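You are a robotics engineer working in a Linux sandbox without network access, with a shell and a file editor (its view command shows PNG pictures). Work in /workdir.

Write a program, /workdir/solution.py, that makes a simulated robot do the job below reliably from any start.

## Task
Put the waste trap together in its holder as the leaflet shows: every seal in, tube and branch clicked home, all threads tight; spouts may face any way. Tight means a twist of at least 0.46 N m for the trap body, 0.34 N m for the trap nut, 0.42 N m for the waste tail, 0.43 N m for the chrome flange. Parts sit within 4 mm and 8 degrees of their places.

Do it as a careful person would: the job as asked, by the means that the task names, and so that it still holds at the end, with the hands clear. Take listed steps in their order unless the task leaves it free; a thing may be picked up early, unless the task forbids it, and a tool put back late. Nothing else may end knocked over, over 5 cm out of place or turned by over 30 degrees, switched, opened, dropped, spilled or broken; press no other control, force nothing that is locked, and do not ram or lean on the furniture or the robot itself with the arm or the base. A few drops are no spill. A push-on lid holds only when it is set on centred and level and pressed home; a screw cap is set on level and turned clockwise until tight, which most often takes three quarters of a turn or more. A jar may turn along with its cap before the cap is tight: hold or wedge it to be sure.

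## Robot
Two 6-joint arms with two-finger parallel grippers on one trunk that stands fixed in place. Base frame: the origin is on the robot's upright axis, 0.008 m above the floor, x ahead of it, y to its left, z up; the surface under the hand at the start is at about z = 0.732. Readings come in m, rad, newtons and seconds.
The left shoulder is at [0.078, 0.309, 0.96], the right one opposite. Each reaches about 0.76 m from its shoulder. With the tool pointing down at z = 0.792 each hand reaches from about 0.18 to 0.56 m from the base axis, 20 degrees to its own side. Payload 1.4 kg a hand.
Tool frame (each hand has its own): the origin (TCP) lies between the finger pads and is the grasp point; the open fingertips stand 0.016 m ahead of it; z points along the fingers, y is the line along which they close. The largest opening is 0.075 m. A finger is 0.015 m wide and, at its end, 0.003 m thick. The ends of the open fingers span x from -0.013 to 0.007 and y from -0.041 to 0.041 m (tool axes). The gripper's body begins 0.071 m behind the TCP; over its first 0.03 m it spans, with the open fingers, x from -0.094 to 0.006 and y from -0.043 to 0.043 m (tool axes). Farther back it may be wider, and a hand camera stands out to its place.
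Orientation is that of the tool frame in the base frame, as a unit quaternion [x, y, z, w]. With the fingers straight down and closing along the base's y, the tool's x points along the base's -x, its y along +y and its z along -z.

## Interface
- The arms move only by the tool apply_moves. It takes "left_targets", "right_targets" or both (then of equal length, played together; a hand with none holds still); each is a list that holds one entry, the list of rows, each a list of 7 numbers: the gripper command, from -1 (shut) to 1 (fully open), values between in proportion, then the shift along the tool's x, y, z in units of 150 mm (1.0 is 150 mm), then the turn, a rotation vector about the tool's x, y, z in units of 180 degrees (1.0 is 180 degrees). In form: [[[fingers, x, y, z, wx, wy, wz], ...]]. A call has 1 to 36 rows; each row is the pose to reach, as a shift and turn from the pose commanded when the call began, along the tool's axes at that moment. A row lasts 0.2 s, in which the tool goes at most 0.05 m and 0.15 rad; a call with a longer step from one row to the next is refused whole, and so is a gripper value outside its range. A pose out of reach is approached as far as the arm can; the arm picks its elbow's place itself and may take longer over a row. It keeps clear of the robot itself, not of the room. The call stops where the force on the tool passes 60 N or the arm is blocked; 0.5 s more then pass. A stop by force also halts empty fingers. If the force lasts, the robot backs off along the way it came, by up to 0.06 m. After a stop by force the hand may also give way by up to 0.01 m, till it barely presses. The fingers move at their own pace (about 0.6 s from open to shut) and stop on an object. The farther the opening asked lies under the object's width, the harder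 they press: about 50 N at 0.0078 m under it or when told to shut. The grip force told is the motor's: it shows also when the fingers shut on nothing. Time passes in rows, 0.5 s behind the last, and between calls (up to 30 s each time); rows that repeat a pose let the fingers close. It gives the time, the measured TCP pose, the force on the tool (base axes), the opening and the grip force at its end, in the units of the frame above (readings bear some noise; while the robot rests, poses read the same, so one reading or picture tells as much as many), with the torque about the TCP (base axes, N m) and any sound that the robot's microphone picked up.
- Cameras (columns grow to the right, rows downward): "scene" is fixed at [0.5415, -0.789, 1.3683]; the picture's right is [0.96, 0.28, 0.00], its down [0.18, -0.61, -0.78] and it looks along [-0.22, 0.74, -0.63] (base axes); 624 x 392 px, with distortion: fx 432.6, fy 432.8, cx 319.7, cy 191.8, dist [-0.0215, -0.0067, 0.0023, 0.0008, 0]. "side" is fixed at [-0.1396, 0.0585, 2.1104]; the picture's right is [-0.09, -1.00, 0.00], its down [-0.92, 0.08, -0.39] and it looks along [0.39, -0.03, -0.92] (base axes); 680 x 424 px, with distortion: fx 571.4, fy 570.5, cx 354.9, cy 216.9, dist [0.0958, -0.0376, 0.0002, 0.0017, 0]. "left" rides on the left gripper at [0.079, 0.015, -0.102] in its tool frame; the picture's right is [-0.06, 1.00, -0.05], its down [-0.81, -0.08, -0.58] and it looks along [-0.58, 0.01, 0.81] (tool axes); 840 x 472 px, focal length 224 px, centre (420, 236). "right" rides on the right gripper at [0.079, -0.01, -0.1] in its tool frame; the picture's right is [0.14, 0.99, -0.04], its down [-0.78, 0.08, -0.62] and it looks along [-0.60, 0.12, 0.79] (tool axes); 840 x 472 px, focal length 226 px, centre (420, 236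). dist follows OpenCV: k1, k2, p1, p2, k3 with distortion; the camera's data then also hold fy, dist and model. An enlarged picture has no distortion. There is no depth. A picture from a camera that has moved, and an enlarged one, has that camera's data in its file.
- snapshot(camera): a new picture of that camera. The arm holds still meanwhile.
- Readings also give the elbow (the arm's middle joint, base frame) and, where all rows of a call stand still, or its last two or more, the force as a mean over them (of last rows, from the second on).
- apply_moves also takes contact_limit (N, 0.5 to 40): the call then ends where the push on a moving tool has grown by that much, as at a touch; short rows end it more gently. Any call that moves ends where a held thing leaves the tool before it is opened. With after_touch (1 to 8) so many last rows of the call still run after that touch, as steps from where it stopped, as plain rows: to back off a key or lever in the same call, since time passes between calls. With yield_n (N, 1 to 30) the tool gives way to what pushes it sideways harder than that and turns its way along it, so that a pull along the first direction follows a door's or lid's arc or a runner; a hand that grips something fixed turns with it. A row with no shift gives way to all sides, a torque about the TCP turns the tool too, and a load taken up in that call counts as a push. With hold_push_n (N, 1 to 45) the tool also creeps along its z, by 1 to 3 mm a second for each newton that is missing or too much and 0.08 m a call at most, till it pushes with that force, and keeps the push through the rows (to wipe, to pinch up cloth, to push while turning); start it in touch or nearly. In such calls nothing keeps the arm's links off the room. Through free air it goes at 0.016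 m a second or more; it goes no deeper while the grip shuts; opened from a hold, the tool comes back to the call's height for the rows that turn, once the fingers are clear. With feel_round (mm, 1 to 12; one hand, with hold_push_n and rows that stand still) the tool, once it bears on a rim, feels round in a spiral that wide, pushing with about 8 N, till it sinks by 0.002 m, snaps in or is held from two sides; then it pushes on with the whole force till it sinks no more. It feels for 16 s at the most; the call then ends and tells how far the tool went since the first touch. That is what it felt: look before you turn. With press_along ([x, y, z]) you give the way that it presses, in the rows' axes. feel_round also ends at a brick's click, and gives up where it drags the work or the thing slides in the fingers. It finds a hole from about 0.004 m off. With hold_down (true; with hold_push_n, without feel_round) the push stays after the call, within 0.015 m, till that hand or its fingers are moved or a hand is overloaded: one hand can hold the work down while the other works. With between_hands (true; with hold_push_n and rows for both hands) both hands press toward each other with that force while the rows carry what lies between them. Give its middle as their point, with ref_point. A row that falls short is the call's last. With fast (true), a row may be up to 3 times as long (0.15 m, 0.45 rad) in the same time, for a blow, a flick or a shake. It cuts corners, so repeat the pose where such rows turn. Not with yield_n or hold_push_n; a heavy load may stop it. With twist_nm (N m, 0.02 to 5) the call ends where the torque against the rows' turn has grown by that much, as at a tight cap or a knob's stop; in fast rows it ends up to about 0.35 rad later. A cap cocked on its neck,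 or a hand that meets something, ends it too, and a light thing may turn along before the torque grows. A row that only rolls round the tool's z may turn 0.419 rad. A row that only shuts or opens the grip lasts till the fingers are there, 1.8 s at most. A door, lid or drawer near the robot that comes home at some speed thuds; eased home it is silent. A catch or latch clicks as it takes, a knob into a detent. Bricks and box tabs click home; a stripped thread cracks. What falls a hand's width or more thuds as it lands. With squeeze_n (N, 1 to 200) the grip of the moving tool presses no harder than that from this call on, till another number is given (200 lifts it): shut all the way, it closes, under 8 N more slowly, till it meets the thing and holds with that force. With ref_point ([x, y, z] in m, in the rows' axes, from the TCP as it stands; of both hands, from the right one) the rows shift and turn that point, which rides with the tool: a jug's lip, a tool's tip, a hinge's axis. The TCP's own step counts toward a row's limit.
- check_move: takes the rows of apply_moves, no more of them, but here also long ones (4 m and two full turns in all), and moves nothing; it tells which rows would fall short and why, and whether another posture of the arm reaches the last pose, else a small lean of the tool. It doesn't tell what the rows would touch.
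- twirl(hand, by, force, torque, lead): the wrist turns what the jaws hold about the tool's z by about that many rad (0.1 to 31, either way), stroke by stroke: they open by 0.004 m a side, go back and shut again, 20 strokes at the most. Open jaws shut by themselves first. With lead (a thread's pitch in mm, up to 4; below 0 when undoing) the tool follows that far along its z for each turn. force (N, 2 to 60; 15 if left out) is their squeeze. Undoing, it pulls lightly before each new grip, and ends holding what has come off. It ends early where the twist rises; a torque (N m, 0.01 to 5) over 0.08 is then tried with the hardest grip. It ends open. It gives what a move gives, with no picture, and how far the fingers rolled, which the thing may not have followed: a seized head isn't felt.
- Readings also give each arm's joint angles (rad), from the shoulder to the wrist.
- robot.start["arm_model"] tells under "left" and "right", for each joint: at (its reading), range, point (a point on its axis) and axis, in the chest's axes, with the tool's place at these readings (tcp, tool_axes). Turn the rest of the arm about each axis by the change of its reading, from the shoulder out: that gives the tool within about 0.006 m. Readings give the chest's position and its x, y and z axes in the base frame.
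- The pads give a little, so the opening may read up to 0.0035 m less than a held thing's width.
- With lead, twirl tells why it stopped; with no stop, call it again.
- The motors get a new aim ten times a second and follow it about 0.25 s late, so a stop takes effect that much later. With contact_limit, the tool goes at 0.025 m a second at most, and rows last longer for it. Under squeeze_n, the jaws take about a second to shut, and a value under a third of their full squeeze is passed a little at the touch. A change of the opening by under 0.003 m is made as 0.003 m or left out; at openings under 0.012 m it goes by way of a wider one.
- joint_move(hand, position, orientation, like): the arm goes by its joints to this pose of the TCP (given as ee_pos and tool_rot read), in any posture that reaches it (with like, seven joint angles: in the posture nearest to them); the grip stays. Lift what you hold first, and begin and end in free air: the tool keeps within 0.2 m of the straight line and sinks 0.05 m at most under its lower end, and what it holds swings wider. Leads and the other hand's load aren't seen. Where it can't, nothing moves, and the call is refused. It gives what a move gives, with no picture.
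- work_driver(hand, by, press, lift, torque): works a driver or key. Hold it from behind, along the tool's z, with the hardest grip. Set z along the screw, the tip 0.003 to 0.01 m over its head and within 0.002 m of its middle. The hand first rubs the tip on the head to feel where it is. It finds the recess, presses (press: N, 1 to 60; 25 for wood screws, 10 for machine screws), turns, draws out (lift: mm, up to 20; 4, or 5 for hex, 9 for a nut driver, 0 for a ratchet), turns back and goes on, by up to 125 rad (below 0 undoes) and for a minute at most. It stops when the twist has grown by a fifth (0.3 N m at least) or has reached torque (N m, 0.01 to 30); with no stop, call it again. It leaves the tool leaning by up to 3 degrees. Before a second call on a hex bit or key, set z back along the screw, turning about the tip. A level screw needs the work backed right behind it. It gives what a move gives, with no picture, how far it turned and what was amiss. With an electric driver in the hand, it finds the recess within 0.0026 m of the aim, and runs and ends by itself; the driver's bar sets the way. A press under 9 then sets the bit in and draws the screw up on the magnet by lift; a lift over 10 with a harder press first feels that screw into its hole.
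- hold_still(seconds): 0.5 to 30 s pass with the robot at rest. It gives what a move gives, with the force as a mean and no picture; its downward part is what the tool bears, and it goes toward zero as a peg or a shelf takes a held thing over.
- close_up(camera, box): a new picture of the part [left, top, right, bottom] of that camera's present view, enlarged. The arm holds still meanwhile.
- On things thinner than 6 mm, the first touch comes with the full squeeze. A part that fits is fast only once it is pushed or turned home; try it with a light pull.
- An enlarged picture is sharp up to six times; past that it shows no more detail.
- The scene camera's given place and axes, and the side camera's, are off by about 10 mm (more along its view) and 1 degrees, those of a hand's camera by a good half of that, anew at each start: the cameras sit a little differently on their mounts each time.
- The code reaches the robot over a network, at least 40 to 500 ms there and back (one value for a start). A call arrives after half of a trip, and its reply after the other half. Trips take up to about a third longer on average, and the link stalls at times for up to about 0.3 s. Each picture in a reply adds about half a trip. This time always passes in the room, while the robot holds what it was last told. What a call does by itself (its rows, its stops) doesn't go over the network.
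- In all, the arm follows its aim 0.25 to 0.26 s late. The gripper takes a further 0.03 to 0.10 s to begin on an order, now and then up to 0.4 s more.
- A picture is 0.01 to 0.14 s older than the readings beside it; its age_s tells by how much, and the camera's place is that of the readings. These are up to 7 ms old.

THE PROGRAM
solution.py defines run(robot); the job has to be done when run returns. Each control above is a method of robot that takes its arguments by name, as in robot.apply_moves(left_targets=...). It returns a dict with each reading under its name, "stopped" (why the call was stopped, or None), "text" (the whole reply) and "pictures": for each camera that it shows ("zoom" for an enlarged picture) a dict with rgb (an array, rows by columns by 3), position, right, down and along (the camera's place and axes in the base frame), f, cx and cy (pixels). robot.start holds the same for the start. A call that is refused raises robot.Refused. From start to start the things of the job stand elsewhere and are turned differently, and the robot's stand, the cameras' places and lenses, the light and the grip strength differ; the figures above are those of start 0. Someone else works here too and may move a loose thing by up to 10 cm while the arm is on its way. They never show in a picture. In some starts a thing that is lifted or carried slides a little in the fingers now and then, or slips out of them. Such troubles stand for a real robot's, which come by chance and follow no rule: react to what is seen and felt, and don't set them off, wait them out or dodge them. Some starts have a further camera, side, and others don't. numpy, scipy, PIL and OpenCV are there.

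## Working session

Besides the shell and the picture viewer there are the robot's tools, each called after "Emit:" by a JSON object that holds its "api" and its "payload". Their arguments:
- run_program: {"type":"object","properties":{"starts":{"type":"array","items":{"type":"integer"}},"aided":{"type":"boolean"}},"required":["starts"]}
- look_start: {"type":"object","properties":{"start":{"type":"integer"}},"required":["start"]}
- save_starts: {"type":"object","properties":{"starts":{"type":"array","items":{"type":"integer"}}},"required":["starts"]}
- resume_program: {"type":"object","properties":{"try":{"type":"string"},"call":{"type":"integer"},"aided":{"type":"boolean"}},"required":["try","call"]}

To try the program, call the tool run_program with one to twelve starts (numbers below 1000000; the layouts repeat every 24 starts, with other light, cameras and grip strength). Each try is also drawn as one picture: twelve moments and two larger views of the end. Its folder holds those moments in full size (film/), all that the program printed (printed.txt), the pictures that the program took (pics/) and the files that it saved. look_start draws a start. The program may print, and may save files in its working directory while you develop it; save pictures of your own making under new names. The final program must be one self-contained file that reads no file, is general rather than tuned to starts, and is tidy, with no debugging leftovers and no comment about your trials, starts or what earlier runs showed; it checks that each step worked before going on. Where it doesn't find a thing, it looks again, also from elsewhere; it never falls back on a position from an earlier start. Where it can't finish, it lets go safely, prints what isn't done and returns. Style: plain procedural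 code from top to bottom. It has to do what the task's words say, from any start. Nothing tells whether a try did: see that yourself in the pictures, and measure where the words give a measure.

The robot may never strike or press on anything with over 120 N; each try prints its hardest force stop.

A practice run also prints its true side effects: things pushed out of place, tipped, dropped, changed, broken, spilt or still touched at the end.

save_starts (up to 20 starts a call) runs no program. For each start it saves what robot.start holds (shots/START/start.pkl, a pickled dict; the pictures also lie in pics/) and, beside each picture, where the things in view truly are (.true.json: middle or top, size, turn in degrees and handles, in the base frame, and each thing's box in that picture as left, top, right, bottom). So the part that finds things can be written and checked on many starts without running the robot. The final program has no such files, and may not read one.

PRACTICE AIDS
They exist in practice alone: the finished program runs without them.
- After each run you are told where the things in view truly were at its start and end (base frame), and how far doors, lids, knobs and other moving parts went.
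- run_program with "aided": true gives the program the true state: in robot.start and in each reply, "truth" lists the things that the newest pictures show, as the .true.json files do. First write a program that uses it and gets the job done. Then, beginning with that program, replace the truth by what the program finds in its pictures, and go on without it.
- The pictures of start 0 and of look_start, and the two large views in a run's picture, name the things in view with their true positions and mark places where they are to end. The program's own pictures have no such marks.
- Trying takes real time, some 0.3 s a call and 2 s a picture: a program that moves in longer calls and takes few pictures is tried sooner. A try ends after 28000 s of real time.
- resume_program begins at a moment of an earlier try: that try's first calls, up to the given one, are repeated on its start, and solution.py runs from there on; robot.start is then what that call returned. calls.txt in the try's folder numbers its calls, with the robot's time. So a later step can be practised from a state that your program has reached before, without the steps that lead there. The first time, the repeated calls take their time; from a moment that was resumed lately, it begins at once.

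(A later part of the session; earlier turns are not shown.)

```bash
cd /workdir && cat src/h_plan.py src/j_work.py
```

```text
# ---------------------------------------------------------------- keeping clear of things

# Spheres (x, y, z, radius) in mm along the tool's axes; a finger's y counts from its pad.
FINGER_SPHERES = np.array([(x, radius - 0.3, z, radius) for z, radius, xs in [
    (14.5, 1.5, (5, 0, -5)), (8, 2.5, (4.5, -4, -11)), (0, 3.5, (3.5, -7, -17)), (-12, 5, (2.5, -12, -26)),
    (-28, 9, (0, -19, -38)), (-48, 13, (-3, -28, -53)), (-70, 15, (-5, -40, -72))] for x in xs]) * MM
HAND_SPHERES = np.array([(-19, 20, -90, 30), (-19, -20, -90, 30), (-69, 20, -90, 30), (-69, -20, -90, 30), (-44, 0, -125, 46),
                         (-44, 0, -166, 48), (20, 0, -120, 24), (50, 0, -114, 22)]) * MM


def load_spheres(load):
    name, (first, second) = load["name"], across_axes(load["axis"])
    angles, size = np.arange(10)[:, None] * np.pi / 5, min(6 * MM, height_of(name) / 2)
    rim = (radius_of(name) - size) * (np.cos(angles) * first + np.sin(angles) * second)
    spheres = [np.c_[load["foot"] + rim + height * load["axis"], np.full(10, size)] for height in (size, height_of(name) - size)]
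    return np.vstack(spheres + [np.r_[foot + axis * (length - radius / 2), 1.2 * radius] for foot, axis, radius, length in cylinders_of(load)[1:]])


def box_distance(points, half):
    outside = np.abs(points) - half
    return np.linalg.norm(np.maximum(outside, 0), axis=-1) + np.minimum(outside.max(-1), 0)


def room_distance(points, ignore):
    """Distance from the parts, their bars, the holder, the leaflet, what stands beside the board, and the robot's trunk."""
    board, along = world["board"], world["board"]["axes"][:, 1]
    shapes = [shape for part in world["parts"].values() for shape in cylinders_of(part)[part["name"] in ignore:]]
    for ring_place in world["bars"]:
        half = radius_of(ring_place["name"]) + 5 * MM
        shapes.append((ring_place["foot"] - 6 * MM * UP - half * along, along, 7.5 * MM, 2 * half))
    local = (points - board["centre"]) @ board["axes"]
    far, aside, high = local[..., 0], np.abs(local[..., 1]), local[..., 2]
    nearest = np.minimum.reduce([
        box_distance(local - [0.0425, 0, 0], [0.05, 0.05, 0.016]),
        np.maximum.reduce([0.47 * (high + 0.011) - 0.88 * (far - 0.194), aside - 0.25, high - 0.27]),
        np.maximum.reduce([0.8 * high - 0.6 * (far - 0.21), 0.2 - far, high - 0.27]),
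        np.maximum.reduce([0.85 * (high - 0.015) - 0.53 * (aside - 0.405), 0.405 - aside, -0.12 - far, high - 0.2]),
        box_distance(points - [0, 0, 0.82], [0.172, 0.47, 0.043])])
    for shape in shapes:
        nearest = np.minimum(nearest, cylinder_distance(points, *shape))
    return nearest


def clearance(hand, q, gap, load=None, ignore=()):
    """How near the arm at joint angles q, and what it holds, come to anything."""
    position, axes, joints = arm_at(hand, q)
    finger = FINGER_SPHERES + [0, gap / 2, 0, 0]
    low = np.vstack([finger, finger * [1, -1, 1, 1]] + ([load_spheres(load)] if load else []))
    lens, frame = world[hand]["mount"]
    camera = [np.r_[lens + world[hand]["fit"][6:9] * MM - behind * frame[:, 2], 18 * MM] for behind in (7 * MM, 26 * MM)]
    local = np.vstack([low, HAND_SPHERES, *camera])
    forearm = np.array([[0, 0, 1, 0], [0, 0.25, 0.75, 0], [0, 0.5, 0.5, 0]]) @ joints
    centres = np.concatenate([position[..., None, :] + local[:, :3] @ np.swapaxes(axes, -1, -2), forearm], -2)
    radii = np.r_[local[:, 3], 0.05, 0.045, 0.045]
    over_board = centres[..., 2] - board_height() - radii
    over_board[..., :len(low)] = 5 * (over_board[..., :len(low)] + 6 * MM)  # fingers and load may come down to the board
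    return np.minimum(room_distance(centres, ignore) - radii, over_board).min(-1)


def travel(hand, goal, gap=None, ignore=(), **options):
    """Move to true joint angles on a path that keeps clear of everything."""
    start, state, rng = true_joints(hand), world[hand], np.random.default_rng(0)
    gap = state["gap"] if gap is None else gap

    def free(q):
        return clearance(hand, q, max(gap, state["gap"]), state["load"], ignore)

    def raised(q, count):
        position, axes, _ = arm_at(hand, q)
        shifts = rng.uniform(0.01, 0.2, (count, 1)) * UP - rng.uniform(-0.02, 0.16, (count, 1)) * heading(q[0])
        return joints_for(hand, position + shifts, np.broadcast_to(axes, (count, 3, 3)))

    def costs(vias):
        corners = np.concatenate([np.broadcast_to(start, vias[:, :1].shape), vias, np.broadcast_to(goal, vias[:, :1].shape)], 1)
        path = np.concatenate([np.linspace(corners[:, i], corners[:, i + 1], 10 + 8 * (i == 1), axis=1) for i in range(3)], 1)
        places = arm_at(hand, path)[0]
        wanted = np.minimum.reduce([np.full(path.shape[:2], 0.025)] + [
            min(free(end), 0.025) - 0.002 + 0.25 * np.linalg.norm(places - arm_at(hand, end)[0], axis=-1) for end in (start, goal)])
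        lacking = np.maximum(wanted - free(path), 0).max(1)
        astray = np.maximum(beyond_board(places) + 0.04, 0).mean(1) * (state["load"] is not None)
        return lacking, 200 * lacking + np.linalg.norm(np.diff(places, axis=1), axis=-1).sum(1) + 10 * astray

    vias = np.linspace(start, goal, 4)[None, 1:3]
    if costs(vias)[0][0] > 0:
        middle = raised((start + goal) / 2, 30)
        vias = np.concatenate([vias, np.stack([middle, (middle + 3 * goal) / 4], 1), np.stack([raised(start, 70), raised(goal, 70)], 1)])
        vias = np.clip(vias, JOINT_LOW + 0.08, JOINT_HIGH - 0.08)
        vias = vias[[costs(vias)[1].argmin()]]
    return go(hand, [*vias[0], goal], gap=gap, **options)


def park(hand):
    if np.abs(true_joints(hand) - park_joints(hand)).max() > 0.15:
        travel(hand, park_joints(hand))


def nearest_hand(spot):
    return HANDS[int(spot[1] < 0)]


def take_turn(hand):
    """Only one arm is over the board at a time."""
    park(HANDS[hand == "left"])


# ---------------------------------------------------------------- choosing grasps and viewpoints

# Where a part is held: height of the fingertips over its foot, and its width there. Rubber seals are held by the wall.
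GRIPS = {name: (height * MM, width * MM) for name, (height, width) in {
    "black cup seal": (0, 3.6), "trap body": (53.5, 41.3), "dip tube": (48, 32), "red pipe seal": (0.5, 3.4),
    "yellow slip ring": (-4.5, 40), "trap nut": (6, 50.8), "hose branch": (42.5, 41.4), "blue washer": (-5, 51),
    "waste tail": (23, 38.8), "overflow collar": (4, 51), "orange sink seal": (1.5, 6.9), "chrome flange": (15, 58),
    "basin stopper": (16, 15)}.items()}
RUBBER = ("black cup seal", "red pipe seal", "orange sink seal")
EITHER_WAY_UP = (*RINGS, "dip tube", "overflow collar")


def opening_for(name):
    return min(FULL_GAP, GRIPS[name][1] + (11 if name in RUBBER else 22) * MM)


def as_held(name, lean, side=0):
    """A part in the tool's frame when the fingers lean by that much against its axis; a seal stands out to one side."""
    axis = np.array([-np.sin(lean), 0, -np.cos(lean)])
    height = GRIPS[name][0] + 6.6 * MM * abs(np.sin(lean)) + 8 * MM * np.cos(lean)
    aside = side * (radius_of(name) - GRIPS[name][1] / 2)
    return dict(solid(name, PINCH - height * axis + [0, aside, 0], axis), lean=lean, side=side)


def ways_to_hold(name, leans):
    return [as_held(name, lean * DEG, side) for lean in leans for side in ((-1, 1) if name in RUBBER else (0,))]


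def tilted_to(axis):
    """The shortest turn from upright to the axis."""
    return turn(unit(np.cross(UP, axis) + [1e-9, 0, 0]) * np.arccos(np.clip(axis[2], -1, 1)))


def joints_holding(hand, load, foot, spin, axis=UP):
    """Joint angles that bring a held part to a place; spin is the tool's azimuth about the part's axis."""
    across = unit(np.array([0, 1, 0]) - load["axis"][1] * load["axis"])
    axes = tilted_to(axis) @ turn(np.multiply.outer(spin, UP)) @ np.array([np.cross(across, load["axis"]), across, load["axis"]])
    position = foot - axes @ load["foot"]
    return joints_for(hand, position, np.broadcast_to(axes, (*position.shape, 3)))


def strain(hand, q, gap, load=None, ignore=()):
    """A cost for joint angles: high near obstacles and joint limits, infinite where the arm cannot be."""
    room = np.minimum(joint_room(q), joint_room(q - world[hand]["fit"][:6] * DEG))
    cost, possible = np.full(room.shape, np.inf), room > 0.03
    if possible.any():
        free, (_, _, bend, _, yaw, roll) = clearance(hand, q[possible], gap, load, ignore), q[possible].T
        cost[possible] = (np.where(free > -2 * MM, 4 * np.exp(-np.maximum(free, -0.01) / (3.5 * MM)), np.inf)
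                          + 2 * np.exp(-room[possible] / 0.1) + 3 * np.maximum(1.25 - bend, 0) ** 2 + 0.3 * yaw ** 2 + 0.1 * roll ** 2)
    return cost


SPINS = np.arange(-180, 180, 8) * DEG


def best_spin(hand, load, foot, rise, axis=UP, ignore=(), carried=False):
    """Cost and spin of the best way to hold a part at a place and at some height above it."""
    feet = foot + np.array([0, 0.5, 1])[:, None, None] * rise * UP
    q = joints_holding(hand, load, feet, SPINS, axis)
    cost = strain(hand, q, opening_for(load["name"]), load if carried else None, (load["name"], *ignore)).max(0)
    return cost.min(), SPINS[cost.argmin()]


def hover_height(part):
    """How far over its grasp the hand first looks at a part."""
    top = box_around(part, 0)[:, 2].max()
    return 0.03 + max(0.0, top - (part["foot"] + GRIPS[part["name"]][0] * part["axis"])[2])


def best_grasp(hand, load, part):
    """The best way to get a part as it lies into this hold: cost, the pose that it is taken to have, and spin."""
    poses = [(0.0, part)]
    if abs(part["axis"][2]) < 0.7:
        poses += [(abs(angle) / 10, moved(part, 0, angle * DEG * UP)) for angle in (-28, -14, 14, 28)]
        if part["name"] in EITHER_WAY_UP:
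            poses += [(cost, turned_over(pose)) for cost, pose in poses]
    elif 0 < part["axis"][2] < np.cos(3 * DEG):
        poses.append((np.arccos(part["axis"][2]) / (10 * DEG), moved(part, 0, -turn_vector(tilted_to(part["axis"])))))
    options = []
    for extra, pose in poses:
        sunk = max(0.0, board_height() - box_around(pose, 0)[:, 2].min())
        cost, spin = best_spin(hand, load, pose["foot"] + sunk * UP, hover_height(pose), pose["axis"])
        options.append((cost + extra, pose, spin))
    return min(options, key=lambda option: option[0])


def turned_over(part):
    return dict(part, foot=part["foot"] + height_of(part["name"]) * part["axis"], axis=-part["axis"])


def view_from_above(hand, spot, taken=()):
    """Take a wide picture of a spot from a steep and near viewpoint that differs from those of the views taken."""
    rng = np.random.default_rng(len(taken))
    axes = tool_axes(rng.uniform(-np.pi, np.pi, 6000), rng.uniform(-30, 40, 6000) * DEG)
    position = spot + rng.uniform([-0.2, -0.2, 0.11], [0.15, 0.2, 0.2], (6000, 3))
    place, frame = world[hand]["mount"]
    sight = spot - position - axes @ place
    seen = np.einsum("ni,nij->nj", unit(sight), axes @ frame)
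    q = joints_for(hand, position, axes)
    usable = (joint_room(q) > 0.12) & (np.abs(seen[:, 0]) < 0.45) & (seen[:, 1] < -0.15) & (seen[:, 1] > -0.5)
    q, sight = q[usable], sight[usable]
    worth = -unit(sight)[:, 2] - 2 * np.linalg.norm(sight, axis=1) - 100 * (clearance(hand, q, world[hand]["gap"]) < 0.02)
    for view in taken:
        worth -= 0.6 * np.exp(-(np.linalg.norm(unit(sight) - unit(spot - view["place"]), axis=1) / 0.45) ** 2)
    if worth.max(initial=-100) < -50:
        return []
    take_turn(hand)
    travel(hand, q[worth.argmax()], rest=2)
    return [look(hand)]


# ---------------------------------------------------------------- picking up and putting down

def nearby(part):
    return [other for name, other in world["parts"].items()
            if name != part["name"] and np.linalg.norm(other["foot"] - part["foot"]) < 0.13]


def held_part(hand):
    position, axes = true_pose(hand)
    return moved(world[hand]["load"], position, turn_vector(axes), np.zeros(3))


def as_load(hand, part):
    position, axes = true_pose(hand)
    return moved(part, -position, turn_vector(axes.T), position)


def grips(hand, name):
    """Whether the fingers stand as far apart as the part is wide."""
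    width = GRIPS[name][1]
    return max(width - 5 * MM, 1 * MM) < reading(hand, "finger_gap") < width + 2.5 * MM


def shown_in(view, points, others):
    """Which points are in the picture and hidden neither by the hand nor by the other parts."""
    sight = points + np.arange(1, 90, 1.5)[:, None, None] * MM * unit(view["place"] - points)
    shown = in_picture(view, points) & ~behind_hand(view, points)
    for other in others:
        shown &= ~inside_part(other, sight).any(0)
    return shown


def colour_share(part, view, others=()):
    """The share of a part, as far as it is not hidden, that shows its colour in a view."""
    points = points_within(part)
    points = points[shown_in(view, points, others)]
    return float(np.mean(colour_match(part["name"], [view], points) > 0.03)) if len(points) > 8 else 0.0


def behind_neck(view, points, rim, radius):
    """Which points an upright neck hides, and which lie inside it."""
    start, way = points - rim, view["place"] - points
    a, b = (way[..., :2] ** 2).sum(-1), (start * way)[..., :2].sum(-1)
    c = (start[..., :2] ** 2).sum(-1) - radius ** 2
    entry = (-b - np.sqrt(np.maximum(b * b - a * c, 0))) / a
    return (b * b > a * c) & (entry > 0) & (start[..., 2] + entry * way[..., 2] < 0), (c < -2 * MM * radius) & (start[..., 2] < 0)


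def locate_ring(part, view, on_neck=False, shift=3 * MM, tilt=9 * DEG):
    """Find a ring near a guessed pose by its colour. Returns it and how well it stands out, from 0 to 1."""
    name, corners, (first, second) = part["name"], section(part["name"]), across_axes(part["axis"])
    outward, angles = np.sign(corners - corners.mean(0)), np.arange(36)[:, None] * np.pi / 18
    local = np.array([radius * (np.cos(angles) * first + np.sin(angles) * second) + (height - height_of(name) / 2) * part["axis"]
                      for radius, height in np.r_[corners - 0.5 * MM * outward, corners + 0.9 * MM * outward]]).reshape(-1, 3)
    weights, rng = np.repeat([1.0, -0.7], len(local) // 2), np.random.default_rng(0)
    match = likeness(name, cv2.GaussianBlur(view["rgb"], (0, 0), 1))
    level = 0.4 * np.percentile(sample(view, match, middle_of(part) + local + rng.normal(0, shift, (20, 1, 3))), 92) + 0.02
    match = np.float32(np.tanh(2 * np.log(match / level + 1e-6))) * ~finger_mask(view)
    spread = np.array([shift] * 3 + [tilt] * 2)
    best = rng.normal(size=(1200, 5))
    for blur, count in zip(np.geomspace(1.2, 0.25, 9), [1200] + [300] * 8):
        poses = best[rng.integers(len(best), size=count)] + rng.multivariate_normal(np.zeros(5), 0.5 * np.cov(best.T), count)
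        rotations = (poses * spread)[:, 3:] @ [first, second]
        points = middle_of(part) + shift * poses[:, None, :3] + local @ turn(-rotations)
        seen = sample(view, cv2.GaussianBlur(match, (0, 0), blur * MM * pixels_per_metre(view, part["foot"])), points)
        if on_neck:
            hidden, inside = behind_neck(view, points, rim_for(name), (BORES[name] - 0.6) * MM)
            seen = np.where(inside, -1.0 * (weights > 0), seen * ~hidden)
        order = np.argsort(0.8 * (poses ** 2).sum(1) - seen @ weights)[:25]
        best = poses[order]
    own = seen[order[0]][weights > 0]
    return moved(part, shift * best[:8, :3].mean(0), rotations[order[:8]].mean(0)), own.sum() / (np.abs(own).sum() + 10)


def see_part(hand, name):
    """Measure a loose part from near by; false if it is not where it was."""
    part = world["parts"][name]
    view = look(hand, box_around(part, 0.016))
    (part,), share = measure([part], view, nearby(part), 0.014, 0.014, 4 * DEG)
    (part,), share = refine([part], [view], nearby(part), tilt_spread=4 * DEG)
    if share < 0.3 or colour_share(part, view, nearby(part)) < 0.5:
        return False
    world["parts"][name] = part
    return True


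def see_load(hand, view, others=()):
    """Measure where the held part sits in the fingers."""
    name = world[hand]["load"]["name"]
    if not grips(hand, name):
        raise RuntimeError(f"the {name} slipped out of the fingers")
    held = held_part(hand)
    (held,), share = max(refine([held], [view], others, tilt_spread=4 * DEG), measure([held], view, others, tilt_spread=4 * DEG),
                         key=lambda result: result[1])
    if share > 0.25:
        world[hand]["load"] = as_load(hand, held)


def tips_under(load):
    """How far the fingertips reach below a held part's foot."""
    return ((load["foot"] - FINGER_OUTLINE[3:5]) @ load["axis"]).max()


def pick(hand, load):
    """Take a loose part into the given hold."""
    name = load["name"]
    take_turn(hand)
    for looked in range(3):
        cost, pose, spin = best_grasp(hand, load, world["parts"][name])
        if cost == np.inf:
            raise RuntimeError(f"the {name} cannot be gripped as planned")
        hover = joints_holding(hand, load, pose["foot"] + hover_height(pose) * UP, spin, pose["axis"])
        if looked and is_at(hand, hover, 16, 16) and np.abs(hover - true_joints(hand))[4:].max() < 18 * DEG:
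            break
        travel(hand, hover, gap=opening_for(name), rest=1)
        if not see_part(hand, name):
            world["missing"].add(name)
            raise RuntimeError(f"the {name} is not where it was")
    path = [joints_holding(hand, load, pose["foot"] + height * UP, spin, pose["axis"])
            for height in (hover_height(pose) - 0.015, 0.008, 0.004, 0.002, 0)]
    go(hand, path[:-1], speed=0.4)
    settle(hand, path[-1], 1.8, 0.8 if name in RUBBER else 1.5, 5)
    command(hand, [], grip=0)
    if not grips(hand, name):
        rise(hand, 0.03, grip=opening_for(name))
        raise RuntimeError(f"the grasp missed the {name}")
    world[hand]["load"] = dict(load, spout=world["parts"].pop(name)["spout"] @ true_pose(hand)[1])
    go(hand, [path[1], hover], speed=0.5)
    see_load(hand, look(hand, box_around(held_part(hand), 0.012)))


def let_go(hand, part):
    world[hand]["load"], world["parts"][part["name"]] = None, part
    rise(hand, hover_height(part), grip=opening_for(part["name"]))


def free_spots(hand, name):
    """Places on the board with room for a part, the handiest first."""
    board = world["board"]
    spots = board["centre"] + np.reshape(np.mgrid[-0.13:0.11:0.02, -0.32:0.33:0.02, 0:1].T, (-1, 3)) @ board["axes"].T
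    room = room_distance(spots + 0.01 * UP, [name]) - (SPOUTS[name][2] if name in SPOUTS else radius_of(name))
    worth = np.minimum(room, 0.035)
    for user in (hand, nearest_hand(world["parts"]["trap cup"]["foot"])):
        worth -= 0.8 * (np.linalg.norm((spots - shoulder(user))[:, :2], axis=1) - 0.45) ** 2
    chosen = []
    for index in np.argsort(-worth):
        if room[index] > 0.008 and all(np.linalg.norm(spots[index] - spot) > 0.035 for spot in chosen):
            chosen.append(spots[index])
    return chosen[:10]


def best_place(hand, load, lying=False):
    """Cost, pose and spin of the best way to put a held part on the board."""
    name, options = load["name"], [(np.inf, None, 0.0)]
    for rank, spot in enumerate(free_spots(hand, name)):
        out = unit((spot - shoulder(hand)) * [1, 1, 0])
        for axis in (out, -out) if lying else (UP,):
            pose = solid(name, spot + lying * (radius_of(name) * UP - height_of(name) / 2 * axis), axis)
            cost, spin = best_spin(hand, load, pose["foot"], 0.03, axis, carried=True)
            options.append((cost + 0.05 * rank, pose, spin))
    return min(options, key=lambda option: option[0])


def put_down(hand):
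    """Stand the held part on a free spot of the board, or lay it there."""
    load = world[hand]["load"]
    cost, pose, spin = best_place(hand, load)
    if cost == np.inf:
        cost, pose, spin = best_place(hand, load, lying=True)
    if cost == np.inf:
        raise RuntimeError(f"there is no place to put the {load['name']} down")

    def at(height):
        return joints_holding(hand, world[hand]["load"], pose["foot"] + height * MM * UP, spin, pose["axis"])

    travel(hand, at(30))
    see_load(hand, look(hand, box_around(held_part(hand), 0.012)))
    for height in range(8, -21, -4):
        go(hand, [at(height + 3), at(height + 1), at(height)], speed=0.3)
        if (held_part(hand)["foot"] - pose["foot"])[2] > (height + 4) * MM and reading(hand, "ft_force")[2] > 1:
            break
    go(hand, [true_joints(hand)])
    part = held_part(hand)
    let_go(hand, dict(pose, foot=part["foot"], spout=part["spout"]))


def plan_relay(part):
    """The cheapest way to bring a part to a handier place, standing if that can be: cost, hand and hold."""
    options = [(np.inf, None, None)]
    for hand in HANDS:
        for load in ways_to_hold(part["name"], range(-175, 181, 5)):
            cost = best_grasp(hand, load, part)[0] + 2 * max(abs(load["lean"]) / DEG - 45, 0) / 45
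            if cost < min(options, key=lambda option: option[0])[0]:
                placing = best_place(hand, load)[0]
                options.append((cost + (placing if placing < np.inf else 10 + best_place(hand, load, lying=True)[0]), hand, load))
    return min(options, key=lambda option: option[0])


def fetch(name):
    """Take a part into a hold in which it can be fitted, if need be by way of a handier place. Returns the hand."""
    for _ in range(4):
        cost, hand, load = plan_fitting(world["parts"][name])
        direct = cost < 4.5
        if not direct:
            relay = plan_relay(world["parts"][name])
            direct = cost < relay[0] + 2
            cost, hand, load = (cost, hand, load) if direct else relay
        if cost == np.inf:
            raise RuntimeError(f"the {name} is out of reach")
        pick(hand, load)
        if direct and not (name in RUBBER and tips_under(world[hand]["load"]) > 4 * MM):
            return hand
        put_down(hand)
    raise RuntimeError(f"the {name} did not come into a useful hold")
```

```bash
cd /workdir && cat src/k_fit.py dev/dbg.py dev/e10.py dev/e11.py dev/mk.sh dev/lg.sh
```

```text
# ---------------------------------------------------------------- the growing trap

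def stack():
    return [world["parts"][name] for name in world["fitted"]]


def stack_axis():
    return world["parts"]["trap cup"]["axis"]


def rim_for(name):
    """The middle of the rim over or into which a part goes."""
    base = world["parts"][SEATS[name][0]]
    return base["foot"] + height_of(base["name"]) * base["axis"]


def seated(name, short=0.0):
    """A part as it stands when it is home, or short of that."""
    return solid(name, rim_for(name) + (short - SEATS[name][1] * MM) * stack_axis(), stack_axis())


def upper_stack():
    top = max(box_around(part, 0)[:, 2].max() for part in stack())
    return [part for part in stack() if middle_of(part)[2] > top - 0.085]


def see_stack(view, others=(), sideways=12 * MM):
    """Measure where the trap stands, and how it leans, for the hand that looks."""
    upper = upper_stack()
    found, share = measure(upper, view, others, sideways, 10 * MM, 1 * DEG)
    if share > 0.25:
        for part in stack():
            world["parts"][part["name"]] = moved(part, found[0]["foot"] - upper[0]["foot"],
                                                 np.cross(upper[0]["axis"], found[0]["axis"]), upper[0]["foot"])
    return share > 0.25


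def look_at_joint(hand, part):
    return look(hand, np.r_[box_around(part, 0.01), box_around(solid("trap cup", rim_for(part["name"]) - 0.055 * UP), 0.01)])


def see_joint(hand):
    """Measure the held part and the trap in one picture. Returns the offset of the part's mouth from the rim."""
    name = world[hand]["load"]["name"]
    view = look_at_joint(hand, held_part(hand))
    see_load(hand, view, upper_stack())
    see_stack(view, [held_part(hand)])
    held = held_part(hand)
    return held["foot"] + MOUTHS.get(name, 0) * held["axis"] - rim_for(name)


def facing_spin(hand):
    """The spin at which the tool points at the trap the way the arm does."""
    return np.arctan2(*(world["parts"]["trap cup"]["foot"] - shoulder(hand))[1::-1])


def spin_range(hand, load):
    """The spins between which a hand can turn a part on its seat."""
    spins = facing_spin(hand) + np.arange(-90, 91, 5) * DEG
    q = joints_holding(hand, load, seated(load["name"], 3 * MM)["foot"], spins)
    free = (joint_room(q) > 0.16) & (q[:, 2] > 0.75) & (clearance(hand, q, FULL_GAP, None, [load["name"], *world["fitted"]]) > 6 * MM)
    runs, count = ndimage.label(free)
    spins = spins[runs == 1 + np.bincount(runs)[1:].argmax()] if count else spins[18:19]
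    return spins[0], spins[-1]


def fitting_spin(hand, load):
    """Cost and spin of the best way to hold a part from over the trap down to its seat."""
    name, turns = load["name"], np.arange(-60, 61, 6) * DEG
    feet = np.linspace(seated(name)["foot"], rim_for(name) + 0.04 * UP, 3)[:, None]
    q = joints_holding(hand, load, feet, facing_spin(hand) + turns)
    cost = strain(hand, q, opening_for(name), None, (name, *world["fitted"])).max(0) + 4 * turns ** 2
    return cost.min(), facing_spin(hand) + turns[cost.argmin()]


def plan_fitting(part):
    """The best way to carry a part from where it stands onto the trap: cost beyond that of the best hold, hand and hold."""
    name, options, least = part["name"], [(np.inf, None, None)], 100.0
    for hand in HANDS:
        for load in ways_to_hold(name, range(0, 61, 5)) if part["axis"][2] > 0.7 else []:
            cost = fitting_spin(hand, load)[0] + (load["lean"] / (30 * DEG) - 0.5) ** 2
            if name in TIGHT and cost < np.inf:
                cost += (50 * DEG / (np.ptp(spin_range(hand, load)) + 0.01)) ** 2
            least = min(least, cost)
            options.append((cost + best_grasp(hand, load, part)[0] if cost < np.inf else cost, hand, load))
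    cost, hand, load = min(options, key=lambda option: option[0])
    return cost - least, hand, load


def over_rim(hand, spin, low, offset, height, tilt=0.0):
    """Joint angles that hold the load's mouth over the rim, tilted down to the side low and shifted that way, in mm."""
    load = world[hand]["load"]
    axis = unit(stack_axis() + np.tan(tilt) * low)
    mouth = rim_for(load["name"]) + MM * (offset * low + height * stack_axis())
    return joints_holding(hand, load, mouth - MOUTHS.get(load["name"], 0) * axis, spin, axis)


def line_up(hand, goal, sideways=1.5, upward=3.0):
    """Bring the load to a goal over the trap, looking until the picture agrees."""
    for _ in range(3):
        settle(hand, goal(), 0.8 * sideways, 0.8 * upward)
        see_joint(hand)
        if is_at(hand, goal(), sideways, upward):
            break


# ---------------------------------------------------------------- setting a part on

def set_on(hand):
    """Start the held part on its rim: tilted, with the near edge first, then drawn home and righted. Returns the spin."""
    name = world[hand]["load"]["name"]
    spin = fitting_spin(hand, world[hand]["load"])[1]
    side, skirt = -1 if name in GOES_INSIDE else 1, MOUTHS.get(name, 0) / MM

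    def at(offset, height, tilt=1.0):
        return over_rim(hand, spin, -heading(spin), side * offset, height, tilt * min(3.7 / BORES[name], 13 * DEG))

    travel(hand, at(3.5, 28 + skirt), rest=1)
    see_joint(hand)
    if skirt:
        go(hand, [at(3.5, height + skirt) for height in (18, 13, 11, 10)], speed=0.5)
        line_up(hand, lambda: at(3.5, 10 + skirt), 2.5, 5)
    for attempt in range(5):
        go(hand, [at(3.5, height) for height in (16, 11, 9, 8)], speed=0.5)
        line_up(hand, lambda: at(3.5, 8))
        settle(hand, at(3.5, -0.5), 1.5, 1.3)
        dbg_joint(hand)
        pull = 3 + attempt
        go(hand, [at(1.5, -1.5), at(-1, -2), at(-pull, -2.5), at(-pull, -2.5)])
        dbg_joint(hand)
        go(hand, [at(-pull, -4 - step / 2, 1 - step / 7) for step in range(8)] + [at(-1, -8, 0), at(0, -9, 0)])
        rim = rim_for(name)
        if (see_joint(hand) + rim_for(name) - rim)[2] < -3.5 * MM:
            return spin
        go(hand, [at(0, 4, 0), at(0, 16, 0)], speed=0.5)
    raise RuntimeError(f"the {name} would not start on the {SEATS[name][0]}")


def slide_down(hand, spin, short, push):
    """Lower a started part, with a little twisting, to some millimetres short of its seat."""
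    name = world[hand]["load"]["name"]
    depth = SEATS[name][1] - MOUTHS.get(name, 0) / MM - short
    heights = np.linspace(-9, -depth, 2 + int(abs(depth - 9) / 4))[1:]
    path = [over_rim(hand, spin + 3 * DEG * (-1) ** i, UP, 0, height) for i, height in enumerate(heights)]
    go(hand, path + [over_rim(hand, spin, UP, 0, -depth)], push=[0] * len(path) + [push])


def hook_seal(hand):
    """Hook the far side of a seal that is held by its wall over the rim, draw it on and let go."""
    load = world[hand]["load"]
    name, spin = load["name"], fitting_spin(hand, load)[1]
    low = load["side"] * heading(spin + np.pi / 2)

    def at(offset, near, far):
        return over_rim(hand, spin, low, offset, (near + far) / 2, (near - far) / (2 * BORES[name]))

    travel(hand, at(3, 33, 24), rest=1)
    see_joint(hand)
    for _ in range(4):
        go(hand, [at(3, far + 9, far) for far in (12, 7, 5, 4)], speed=0.5)
        line_up(hand, lambda: at(3, 13, 4), 2, 3)
        settle(hand, at(3, 6, -3), 1.2, 1)
        line_up(hand, lambda: at(0.3, 6, -3), 1, 1.5)
        near = max(tips_under(world[hand]["load"]) / MM - 0.5, -2)
        far = -min(6, SEATS[name][1])
        go(hand, [at(-1, *heights) for heights in np.linspace((6, -3), (near, far), 5)])
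        log('  hook near %.1f' % near)
        if np.hypot(*see_joint(hand)[:2]) < 1.7 * MM:
            break
    let_go(hand, seated(name))


def ring_lift(view, name):
    """How many millimetres the middle and the highest side of a ring on its neck are above the seat; infinite if it is not there."""
    part, corners, (first, second) = seated(name), section(name), across_axes(stack_axis())
    angles, lifts = np.arange(36) * np.pi / 18, np.arange(-2, int(SEATS[name][1]) + 5)
    ways = np.cos(angles)[:, None] * first + np.sin(angles)[:, None] * second
    points = np.array([part["foot"] + radius * ways[:, None] + (height + lifts[:, None] * MM) * part["axis"]
                       for radius, height in 0.6 * corners + 0.4 * corners.mean(0)])
    shown = shown_in(view, points.reshape(-1, 3), upper_stack()).reshape(points.shape[:-1])
    match = colour_match(name, [view], points) * shown
    level = max(0.03, 0.5 * np.percentile(match.mean(0).max(1), 75))
    score = (np.sign(match - level) * shown).mean(0)
    poses = np.reshape(np.mgrid[-1:lifts[-1], -9:10, -9:10].T, (-1, 3))
    poses = poses[np.hypot(poses[:, 1], poses[:, 2]) <= np.minimum(poses[:, 0] + 1, lifts[-1] - poses[:, 0])]
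    heights = np.round(poses @ [np.ones(36), np.cos(angles), np.sin(angles)]).astype(int) - lifts[0]
    totals = score[np.arange(36), heights].sum(1) - 0.1 * np.hypot(poses[:, 1], poses[:, 2])
    middle, *slant = poses[totals.argmax()]
    log('#%d lift' % DBG['n'], middle, r1(slant), 'total %.1f level %.2f' % (totals.max(), level), rel(name))
    return (middle, middle + np.hypot(*slant)) if totals.max() > 7 else (np.inf, np.inf)


def is_home(hand, name):
    """Look whether a part sits in its place."""
    view = look_at_joint(hand, seated(name))
    see_stack(view, [] if name in RINGS else [seated(name)])
    if name in RINGS:
        return ring_lift(view, name)[1] < SEATS[name][1] + 4
    part = seated(name)
    (found,), share = measure([part], view, upper_stack(), 6 * MM, 2 * MM, 3 * DEG)
    log('  home?', name, r1(middle_of(found) - middle_of(part), 1e3), 'share %.2f colour %.2f' % (share, colour_share(part, view, upper_stack())), rel(name))
    return share > 0.25 and np.linalg.norm(middle_of(found) - middle_of(part)) < 3 * MM


# ---------------------------------------------------------------- clicks and threads

def click_home(hand, spin):
    """Press on the held part, harder and harder, until it clicks."""
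    q = joints_holding(hand, world[hand]["load"], held_part(hand)["foot"], spin)
    clicked, push = False, 0
    while not clicked and push < 48:
        go(hand, [q] * 3, push=push + np.array([3, 6, 8]), rest=1)
        rep(hand, 'press %d' % (push + 8)); log(sounds())
        clicked, push = "click" in world["reply"]["text"], push + 8
        dbg_look(hand, world[hand]["load"]["name"], 'press')
    go(hand, [true_joints(hand)] * 4, push=push * np.array([0.7, 0.4, 0.15, 0]))
    return clicked


def twist_on(hand, centre):
    """The torque with which the hand twists something clockwise about an upright axis."""
    return float((reading(hand, "ft_torque") + np.cross(true_pose(hand)[0] - centre, reading(hand, "ft_force")))[2])


def screw_home(hand, spin):
    """Turn the held part clockwise, stroke by stroke, until it is tight."""
    name = world[hand]["load"]["name"]
    hold, foot = as_held(name, world[hand]["load"]["lean"]), held_part(hand)["foot"]
    first, last = spin_range(hand, hold)
    wanted, turned = TIGHT[name] + 0.45, 0.0

    def arc(start, end, step):
        spins = np.linspace(start, end, 2 + int(abs(end - start) / (step * DEG)))[1:]
        return joints_holding(hand, world[hand]["load"], foot - min(turned / 2.5, 6) * MM * UP, spins)

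    def regrip(start, end):
        world[hand]["load"] = hold
        path = arc(start, end, 7)
        go(hand, path, grip=opening_for(name))
        settle(hand, path[-1], 2.5, 2.5, 2)
        return end

    for stroke in range(40):
        path = arc(spin, first, 7 if turned + spin - first < 600 * DEG else 4.5)
        stopped = go(hand, [*path, path[-1]], push=[4] * len(path) + [0], grip=0, twist_nm=0.3)
        closing = true_pose(hand)[1][:, 1]
        reached = first + (np.arctan2(-closing[0], closing[1]) - first + 1) % (2 * np.pi) - 1
        turned += spin - reached
        log('  stroke %d..%d turned %d twist %.2f' % (spin / DEG, reached / DEG, turned / DEG, twist_on(hand, foot)), r1(reading(hand, 'ft_force')), r1(reading(hand, 'finger_gap'), 1e3), (stopped or '')[:70], sounds())
        if not grips(hand, name):
            return False
        if not stopped and twist_on(hand, foot) < 0.4:
            if turned > 1500 * DEG:
                return False
            spin = regrip(reached, last)
            continue
        spin = regrip(reached, min(last, (first + last) / 2 + 20 * DEG))
        twist = 0.0
        for step in range(8):
            angle = np.clip((wanted + 0.08 - twist) / 0.075, 2, 8) * DEG
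            go(hand, arc(spin, spin - angle, 2.5), push=4, grip=None if step else 0)
            spin, twist = spin - angle, twist_on(hand, foot)
            log('    proof %.1f %.2f' % (spin / DEG, twist), sounds())
            if twist > wanted or spin < first:
                break
        go(hand, arc(spin, spin + twist / 0.09 * DEG, 4))
        if twist > wanted:
            return True
        spin = regrip(spin, last)
    return False


def fit(name):
    """Fetch a part and fit it; raises RuntimeError if that did not work."""
    hand = fetch(name)
    if name in RUBBER:
        hook_seal(hand)
    else:
        spin = set_on(hand)
        slide_down(hand, spin, 6 if name in TIGHT else 3 if name in RINGS else 0, 0 if name in RINGS else 3)
        dbg_look(hand, name, 'slid')
        done = screw_home(hand, spin) if name in TIGHT else click_home(hand, spin) if name in CLICKS else True
        let_go(hand, seated(name))
        if not done:
            raise RuntimeError(f"the {name} did not go home")
    if not is_home(hand, name):
        raise RuntimeError(f"the {name} does not sit in its place")


import pickle, time, os
np.set_printoptions(precision=4, suppress=True, linewidth=170)
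DBG = dict(n=0, truth={}, log=None, img=0)
def log(*a):
    if DBG['log'] is None: DBG['log'] = open('log.txt', 'w')
    print(*a, file=DBG['log'], flush=True)
def truth_of(reply): return {t['name']: t for t in reply.get('truth', [])}
def r1(v, k=1, d=1): return np.round(np.asarray(v) * k, d).tolist()
def rep(hand, tag=''):
    r = world['reply']; q = read_joints(hand); p = true_pose(hand)[0]
    if 'trap cup' in world.get('parts', {}): p = p - world['parts']['trap cup']['foot']
    log('#%d' % DBG['n'], tag, hand[0], 'p', r1(p, 1e3), 'a-q', r1(world[hand]['aim'] - q, 1 / DEG), 'F', r[hand + '_ft_force'], 'Tz', r[hand + '_ft_torque'][2], 'g', r1(r[hand + '_finger_gap'], 1e3), r[hand + '_gripper_force'], r.get('sound') or r.get('sounds') or '', (r['stopped'] or '')[:90])
def slim(): return {k: v for k, v in world.items() if k not in ('robot', 'reply', 'filled', 'within')}
def pack(v, q=None):
    v = {k: x for k, x in v.items() if k not in ('tensor', 'maps', 'cache')}
    v['rgb'] = cv2.imencode('.png', v['rgb'])[1] if q is None else cv2.imencode('.jpg', v['rgb'], [cv2.IMWRITE_JPEG_QUALITY, q, cv2.IMWRITE_JPEG_SAMPLING_FACTOR, cv2.IMWRITE_JPEG_SAMPLING_FACTOR_444])[1]
    return v
def checkpoint(tag):
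    pickle.dump((DBG['n'], slim()), open('ck%d.pkl' % DBG['n'], 'wb')); log('CHECKPOINT', DBG['n'], tag)
def restore(robot, path):
    DBG['n'], w = pickle.load(open(path, 'rb')); world.clear(); world.update(w); world.update(robot=robot, reply=robot.start); world.setdefault('missing', set())
_call = call
def call(control, **a):
    DBG['calls'] = DBG.get('calls', 0) + 1; assert DBG['calls'] < DBG.get('max', 400)
    r = _call(control, **a); DBG['n'] += 1; DBG['truth'].update(truth_of(r))
    for l in r.get('text', '').split('\n'):
        if control not in ('close_up', 'snapshot') and l and not l.startswith(('left', 'right', 'chest', 'time_s', 'stops so far')): log('#%d TEXT' % DBG['n'], l[:DBG.get('w', 90)])
    return r
_measure = measure
def measure(parts, view, others=(), *a, **k):
    out, share = _measure(parts, view, others, *a, **k); os.makedirs('m', exist_ok=True); DBG['img'] += 1
    pickle.dump(dict(view=pack(view, 93), before=parts, after=out, others=others, share=share, truth=dict(DBG['truth']), args=(a, k)), open('m/%03d_%d.pkl' % (DBG['n'], DBG['img']), 'wb'))
    if DBG.get('verbose', 1): log('  measure', DBG['n'], parts[-1]['name'], 'moved', r1(middle_of(out[-1]) - middle_of(parts[-1]), 1e3), 'tilt', r1(out[-1]['axis'][:2], 1 / DEG), 'share %.2f' % share)
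    return out, share
def rel(name):
    T = DBG['truth']
    if name not in T or 'trap cup' not in T: return None
    return 'TRUE %s tilt %s' % (r1(tpos(name)[0], 1, 0), T[name]['tilt'])
    t = T[name]; c = np.array([*t['centre'][:2], t['foot_top_z'][0]])
    if name in SPOUTS: c = c - heading(t['yaw'] * DEG) * (t['size'][0] - t['size'][1]) / 2
    return '%s TRUE %s yaw %s tilt %s' % (name, r1(c - [*T['trap cup']['centre'][:2], T['trap cup']['foot_top_z'][0]], 1e3), t['yaw'], t['tilt'])
_settle = settle
def settle(hand, q, *a, **k):
    n = DBG['n']; F = turn(-q[0] * UP); e0 = miss(hand, q); r = _settle(hand, q, *a, **k); log('  settle', DBG['n'] - n, r1(F @ e0, -1e3), r1(F @ miss(hand, q), -1e3)); return r
def sounds():
    return [l[:120] for l in world['reply']['text'].split('\n') if not l.startswith(('left', 'right', 'chest', 'time_s', 'stopped'))] or ''
def dbg_look(hand, name, tag):
    rep(hand, tag); part = held_part(hand) if world[hand]['load'] else seated(name); measure([part], look_at_joint(hand, part), upper_stack(), 2 * MM, 2 * MM); log('   ', rel(name), 'cup tilt', DBG['truth']['trap cup']['tilt'])
_see_joint = see_joint
def see_joint(hand):
    o = _see_joint(hand); n = world[hand]['load']['name']; log('#%d joint' % DBG['n'], r1(turn(-facing_spin(hand) * UP) @ o, 1e3), 'F', r1(reading(hand, 'ft_force')), 'axis', r1(stack_axis()[:2], 1 / DEG), rel(n), 'cup tilt', DBG['truth']['trap cup']['tilt']); return o
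_pick = pick
def pick(hand, load):
    log('#%d PICK' % DBG['n'], load['name'], hand, 'lean %d' % round(load['lean'] / DEG), load['side'], 't %d' % world['reply']['time_s']); _pick(hand, load); l = world[hand]['load']
    log('#%d picked' % DBG['n'], 'gap', r1(reading(hand, 'finger_gap'), 1e3), 'off', r1(middle_of(l) - middle_of(load), 1e3), r1(l['axis'] - load['axis'], 1 / DEG))
def tpos(name):
    T = DBG['truth']; t = T[name]; c = np.array(t['centre'], float)
    if name in SPOUTS: c = c - heading(t['yaw'] * DEG) * (t['size'][0] - t['size'][1]) / 2
    return (c - height_of(name) / 2 * UP - T['trap cup']['centre'] + 0.026 * UP) / MM, t['tilt']
def learn(names):
    for name in names:
        for attempt in range(3):
            try:
                if name in world['missing'] or name not in world['parts']: search(name)
                fit(name); break
            except RuntimeError as e:
                log('ERR', e)
                if any(world[h]['load'] for h in HANDS): return
                if 'home' in str(e) or 'place' in str(e): break
        p, tilt = tpos(name); base = SEATS[name][0]; depth = tpos(base)[0][2] + height_of(base) / MM - p[2]
        log('RESULT', name, r1(p), 'tilt', tilt, 'depth %.1f' % depth, 'guess', SEATS[name][1], 't %d' % world['reply']['time_s'], time.strftime('%H:%M:%S'))
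        if np.hypot(*p[:2]) > 14 or (name not in RINGS and (min(tilt, 180 - tilt) > 10 or abs(depth - SEATS[name][1]) > 9)): return
        world['parts'][name] = seated(name); world['fitted'].append(name); checkpoint(name)
def dbg_joint(hand):
    keep = dict(world['parts']), world[hand]['load']; log('   (dbg)'); see_joint(hand); world['parts'], world[hand]['load'] = keep
def dbg_views(views):
    pickle.dump(([pack(v, 93) for v in views], slim(), dict(DBG['truth'])), open('views%d.pkl' % DBG['n'], 'wb'))
def begin(robot):
    s = int(os.getcwd().split('start')[-1]); wake(robot); DBG['truth'].update(truth_of(robot.start)); f = '/workdir/dev/sv/%d.pkl' % s
    if os.path.exists(f):
        w = pickle.load(open(f, 'rb'))[1]; world.update({k: w[k] for k in ('board', 'parts', 'bars')})
        for h in HANDS: world[h]['fit'] = w[h]['fit']; go(h, [park_joints(h)], gap=.05)
    else:
        survey(); pickle.dump((0, slim()), open('sv.pkl', 'wb'))
    log('BEGIN', time.strftime('%H:%M:%S')); return s
def run(robot):
    DBG.update(max=650, verbose=0)
    s = begin(robot)
    learn([n for n in SEATS if s in (0, 2, 3) or n not in RUBBER])
def wiggle(hand, tag):
    q = world[hand]['aim'].copy(); d = 3 * DEG * np.array([1, 1, -1, 1, 1, 1]); e = []
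    for k in (1, -1):
        command(hand, [q + k * d, q + k * d, q], speed=.3); e.append(world[hand]['aim'] - read_joints(hand))
    log('WIGGLE', tag, r1((e[0] + e[1]) / 2, 1 / DEG))
def run(robot):
    DBG.update(max=250, verbose=0, w=400)
    restore(robot, '/workdir/runs/028_start1/ck65.pkl'); name = 'dip tube'
    hand = fetch(name); wiggle(hand, 'before'); spin = set_on(hand); slide_down(hand, spin, 3, 0); dbg_look(hand, name, 'slid')
    q = joints_holding(hand, world[hand]["load"], seated(name)["foot"], spin)
    for push in (0, 3, 6, 10, 15, 20, 25):
        go(hand, [q] * 2, push=push); dbg_look(hand, name, 'press %d' % push)
    go(hand, [q] * 4, push=[18, 10, 4, 0]); rise(hand, 0.012, speed=.3); dbg_look(hand, name, 'pull'); go(hand, [q], speed=.2); dbg_look(hand, name, 'back')
    go(hand, [q] * 8, push=np.linspace(5, 44, 8), rest=2); rep(hand, 'block'); log(sorted(world['reply']))
    let_go(hand, seated(name)); world['fitted'].append(name); rise(hand, .03); wiggle(hand, 'after block')
    call('check_move', **{hand + '_targets': [[[1, 0, 0, 0, 0, 0, 0], [1, 0, 0, 4, 0, 0, 0]]]})
    q = read_joints(hand); p, A, _ = arm_at(hand, q)
    try:
        call('joint_move', hand=hand, position=p.tolist(), orientation=Rotation.from_matrix(A).as_quat().tolist(), like=reading(hand, 'joint angles').tolist()); world[hand]['aim'] = q; rep(hand, 'jm')
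    except robot.Refused as e: log('REFUSED', e)
    wiggle(hand, 'after jm'); checkpoint('tube'); DBG['w'] = 90
    learn(['red pipe seal', 'yellow slip ring'])
#!/bin/sh
# usage: mk.sh dev/eN.py  -> solution.py = src + debug hooks + experiment
cd /workdir; cat src/[a-y]_*.py dev/dbg.py "$@" > solution.py; python3 -m py_compile solution.py
#!/bin/sh
# lg.sh run [pattern]
grep -v -e '  settle' -e '(dbg)' -e CHECK -e '^$' -e '^\[.stops' /workdir/runs/$1/log.txt | sed -e 's/\.0\b//g' -e 's/, / /g' -e 's/cup tilt/ct/' -e "s/\['stops so far: [0-9]*'\]//" -e 's/ a-q \[[^]]*\]//' | grep -E "${2:-.}" | cut -c1-${3:-130}
```

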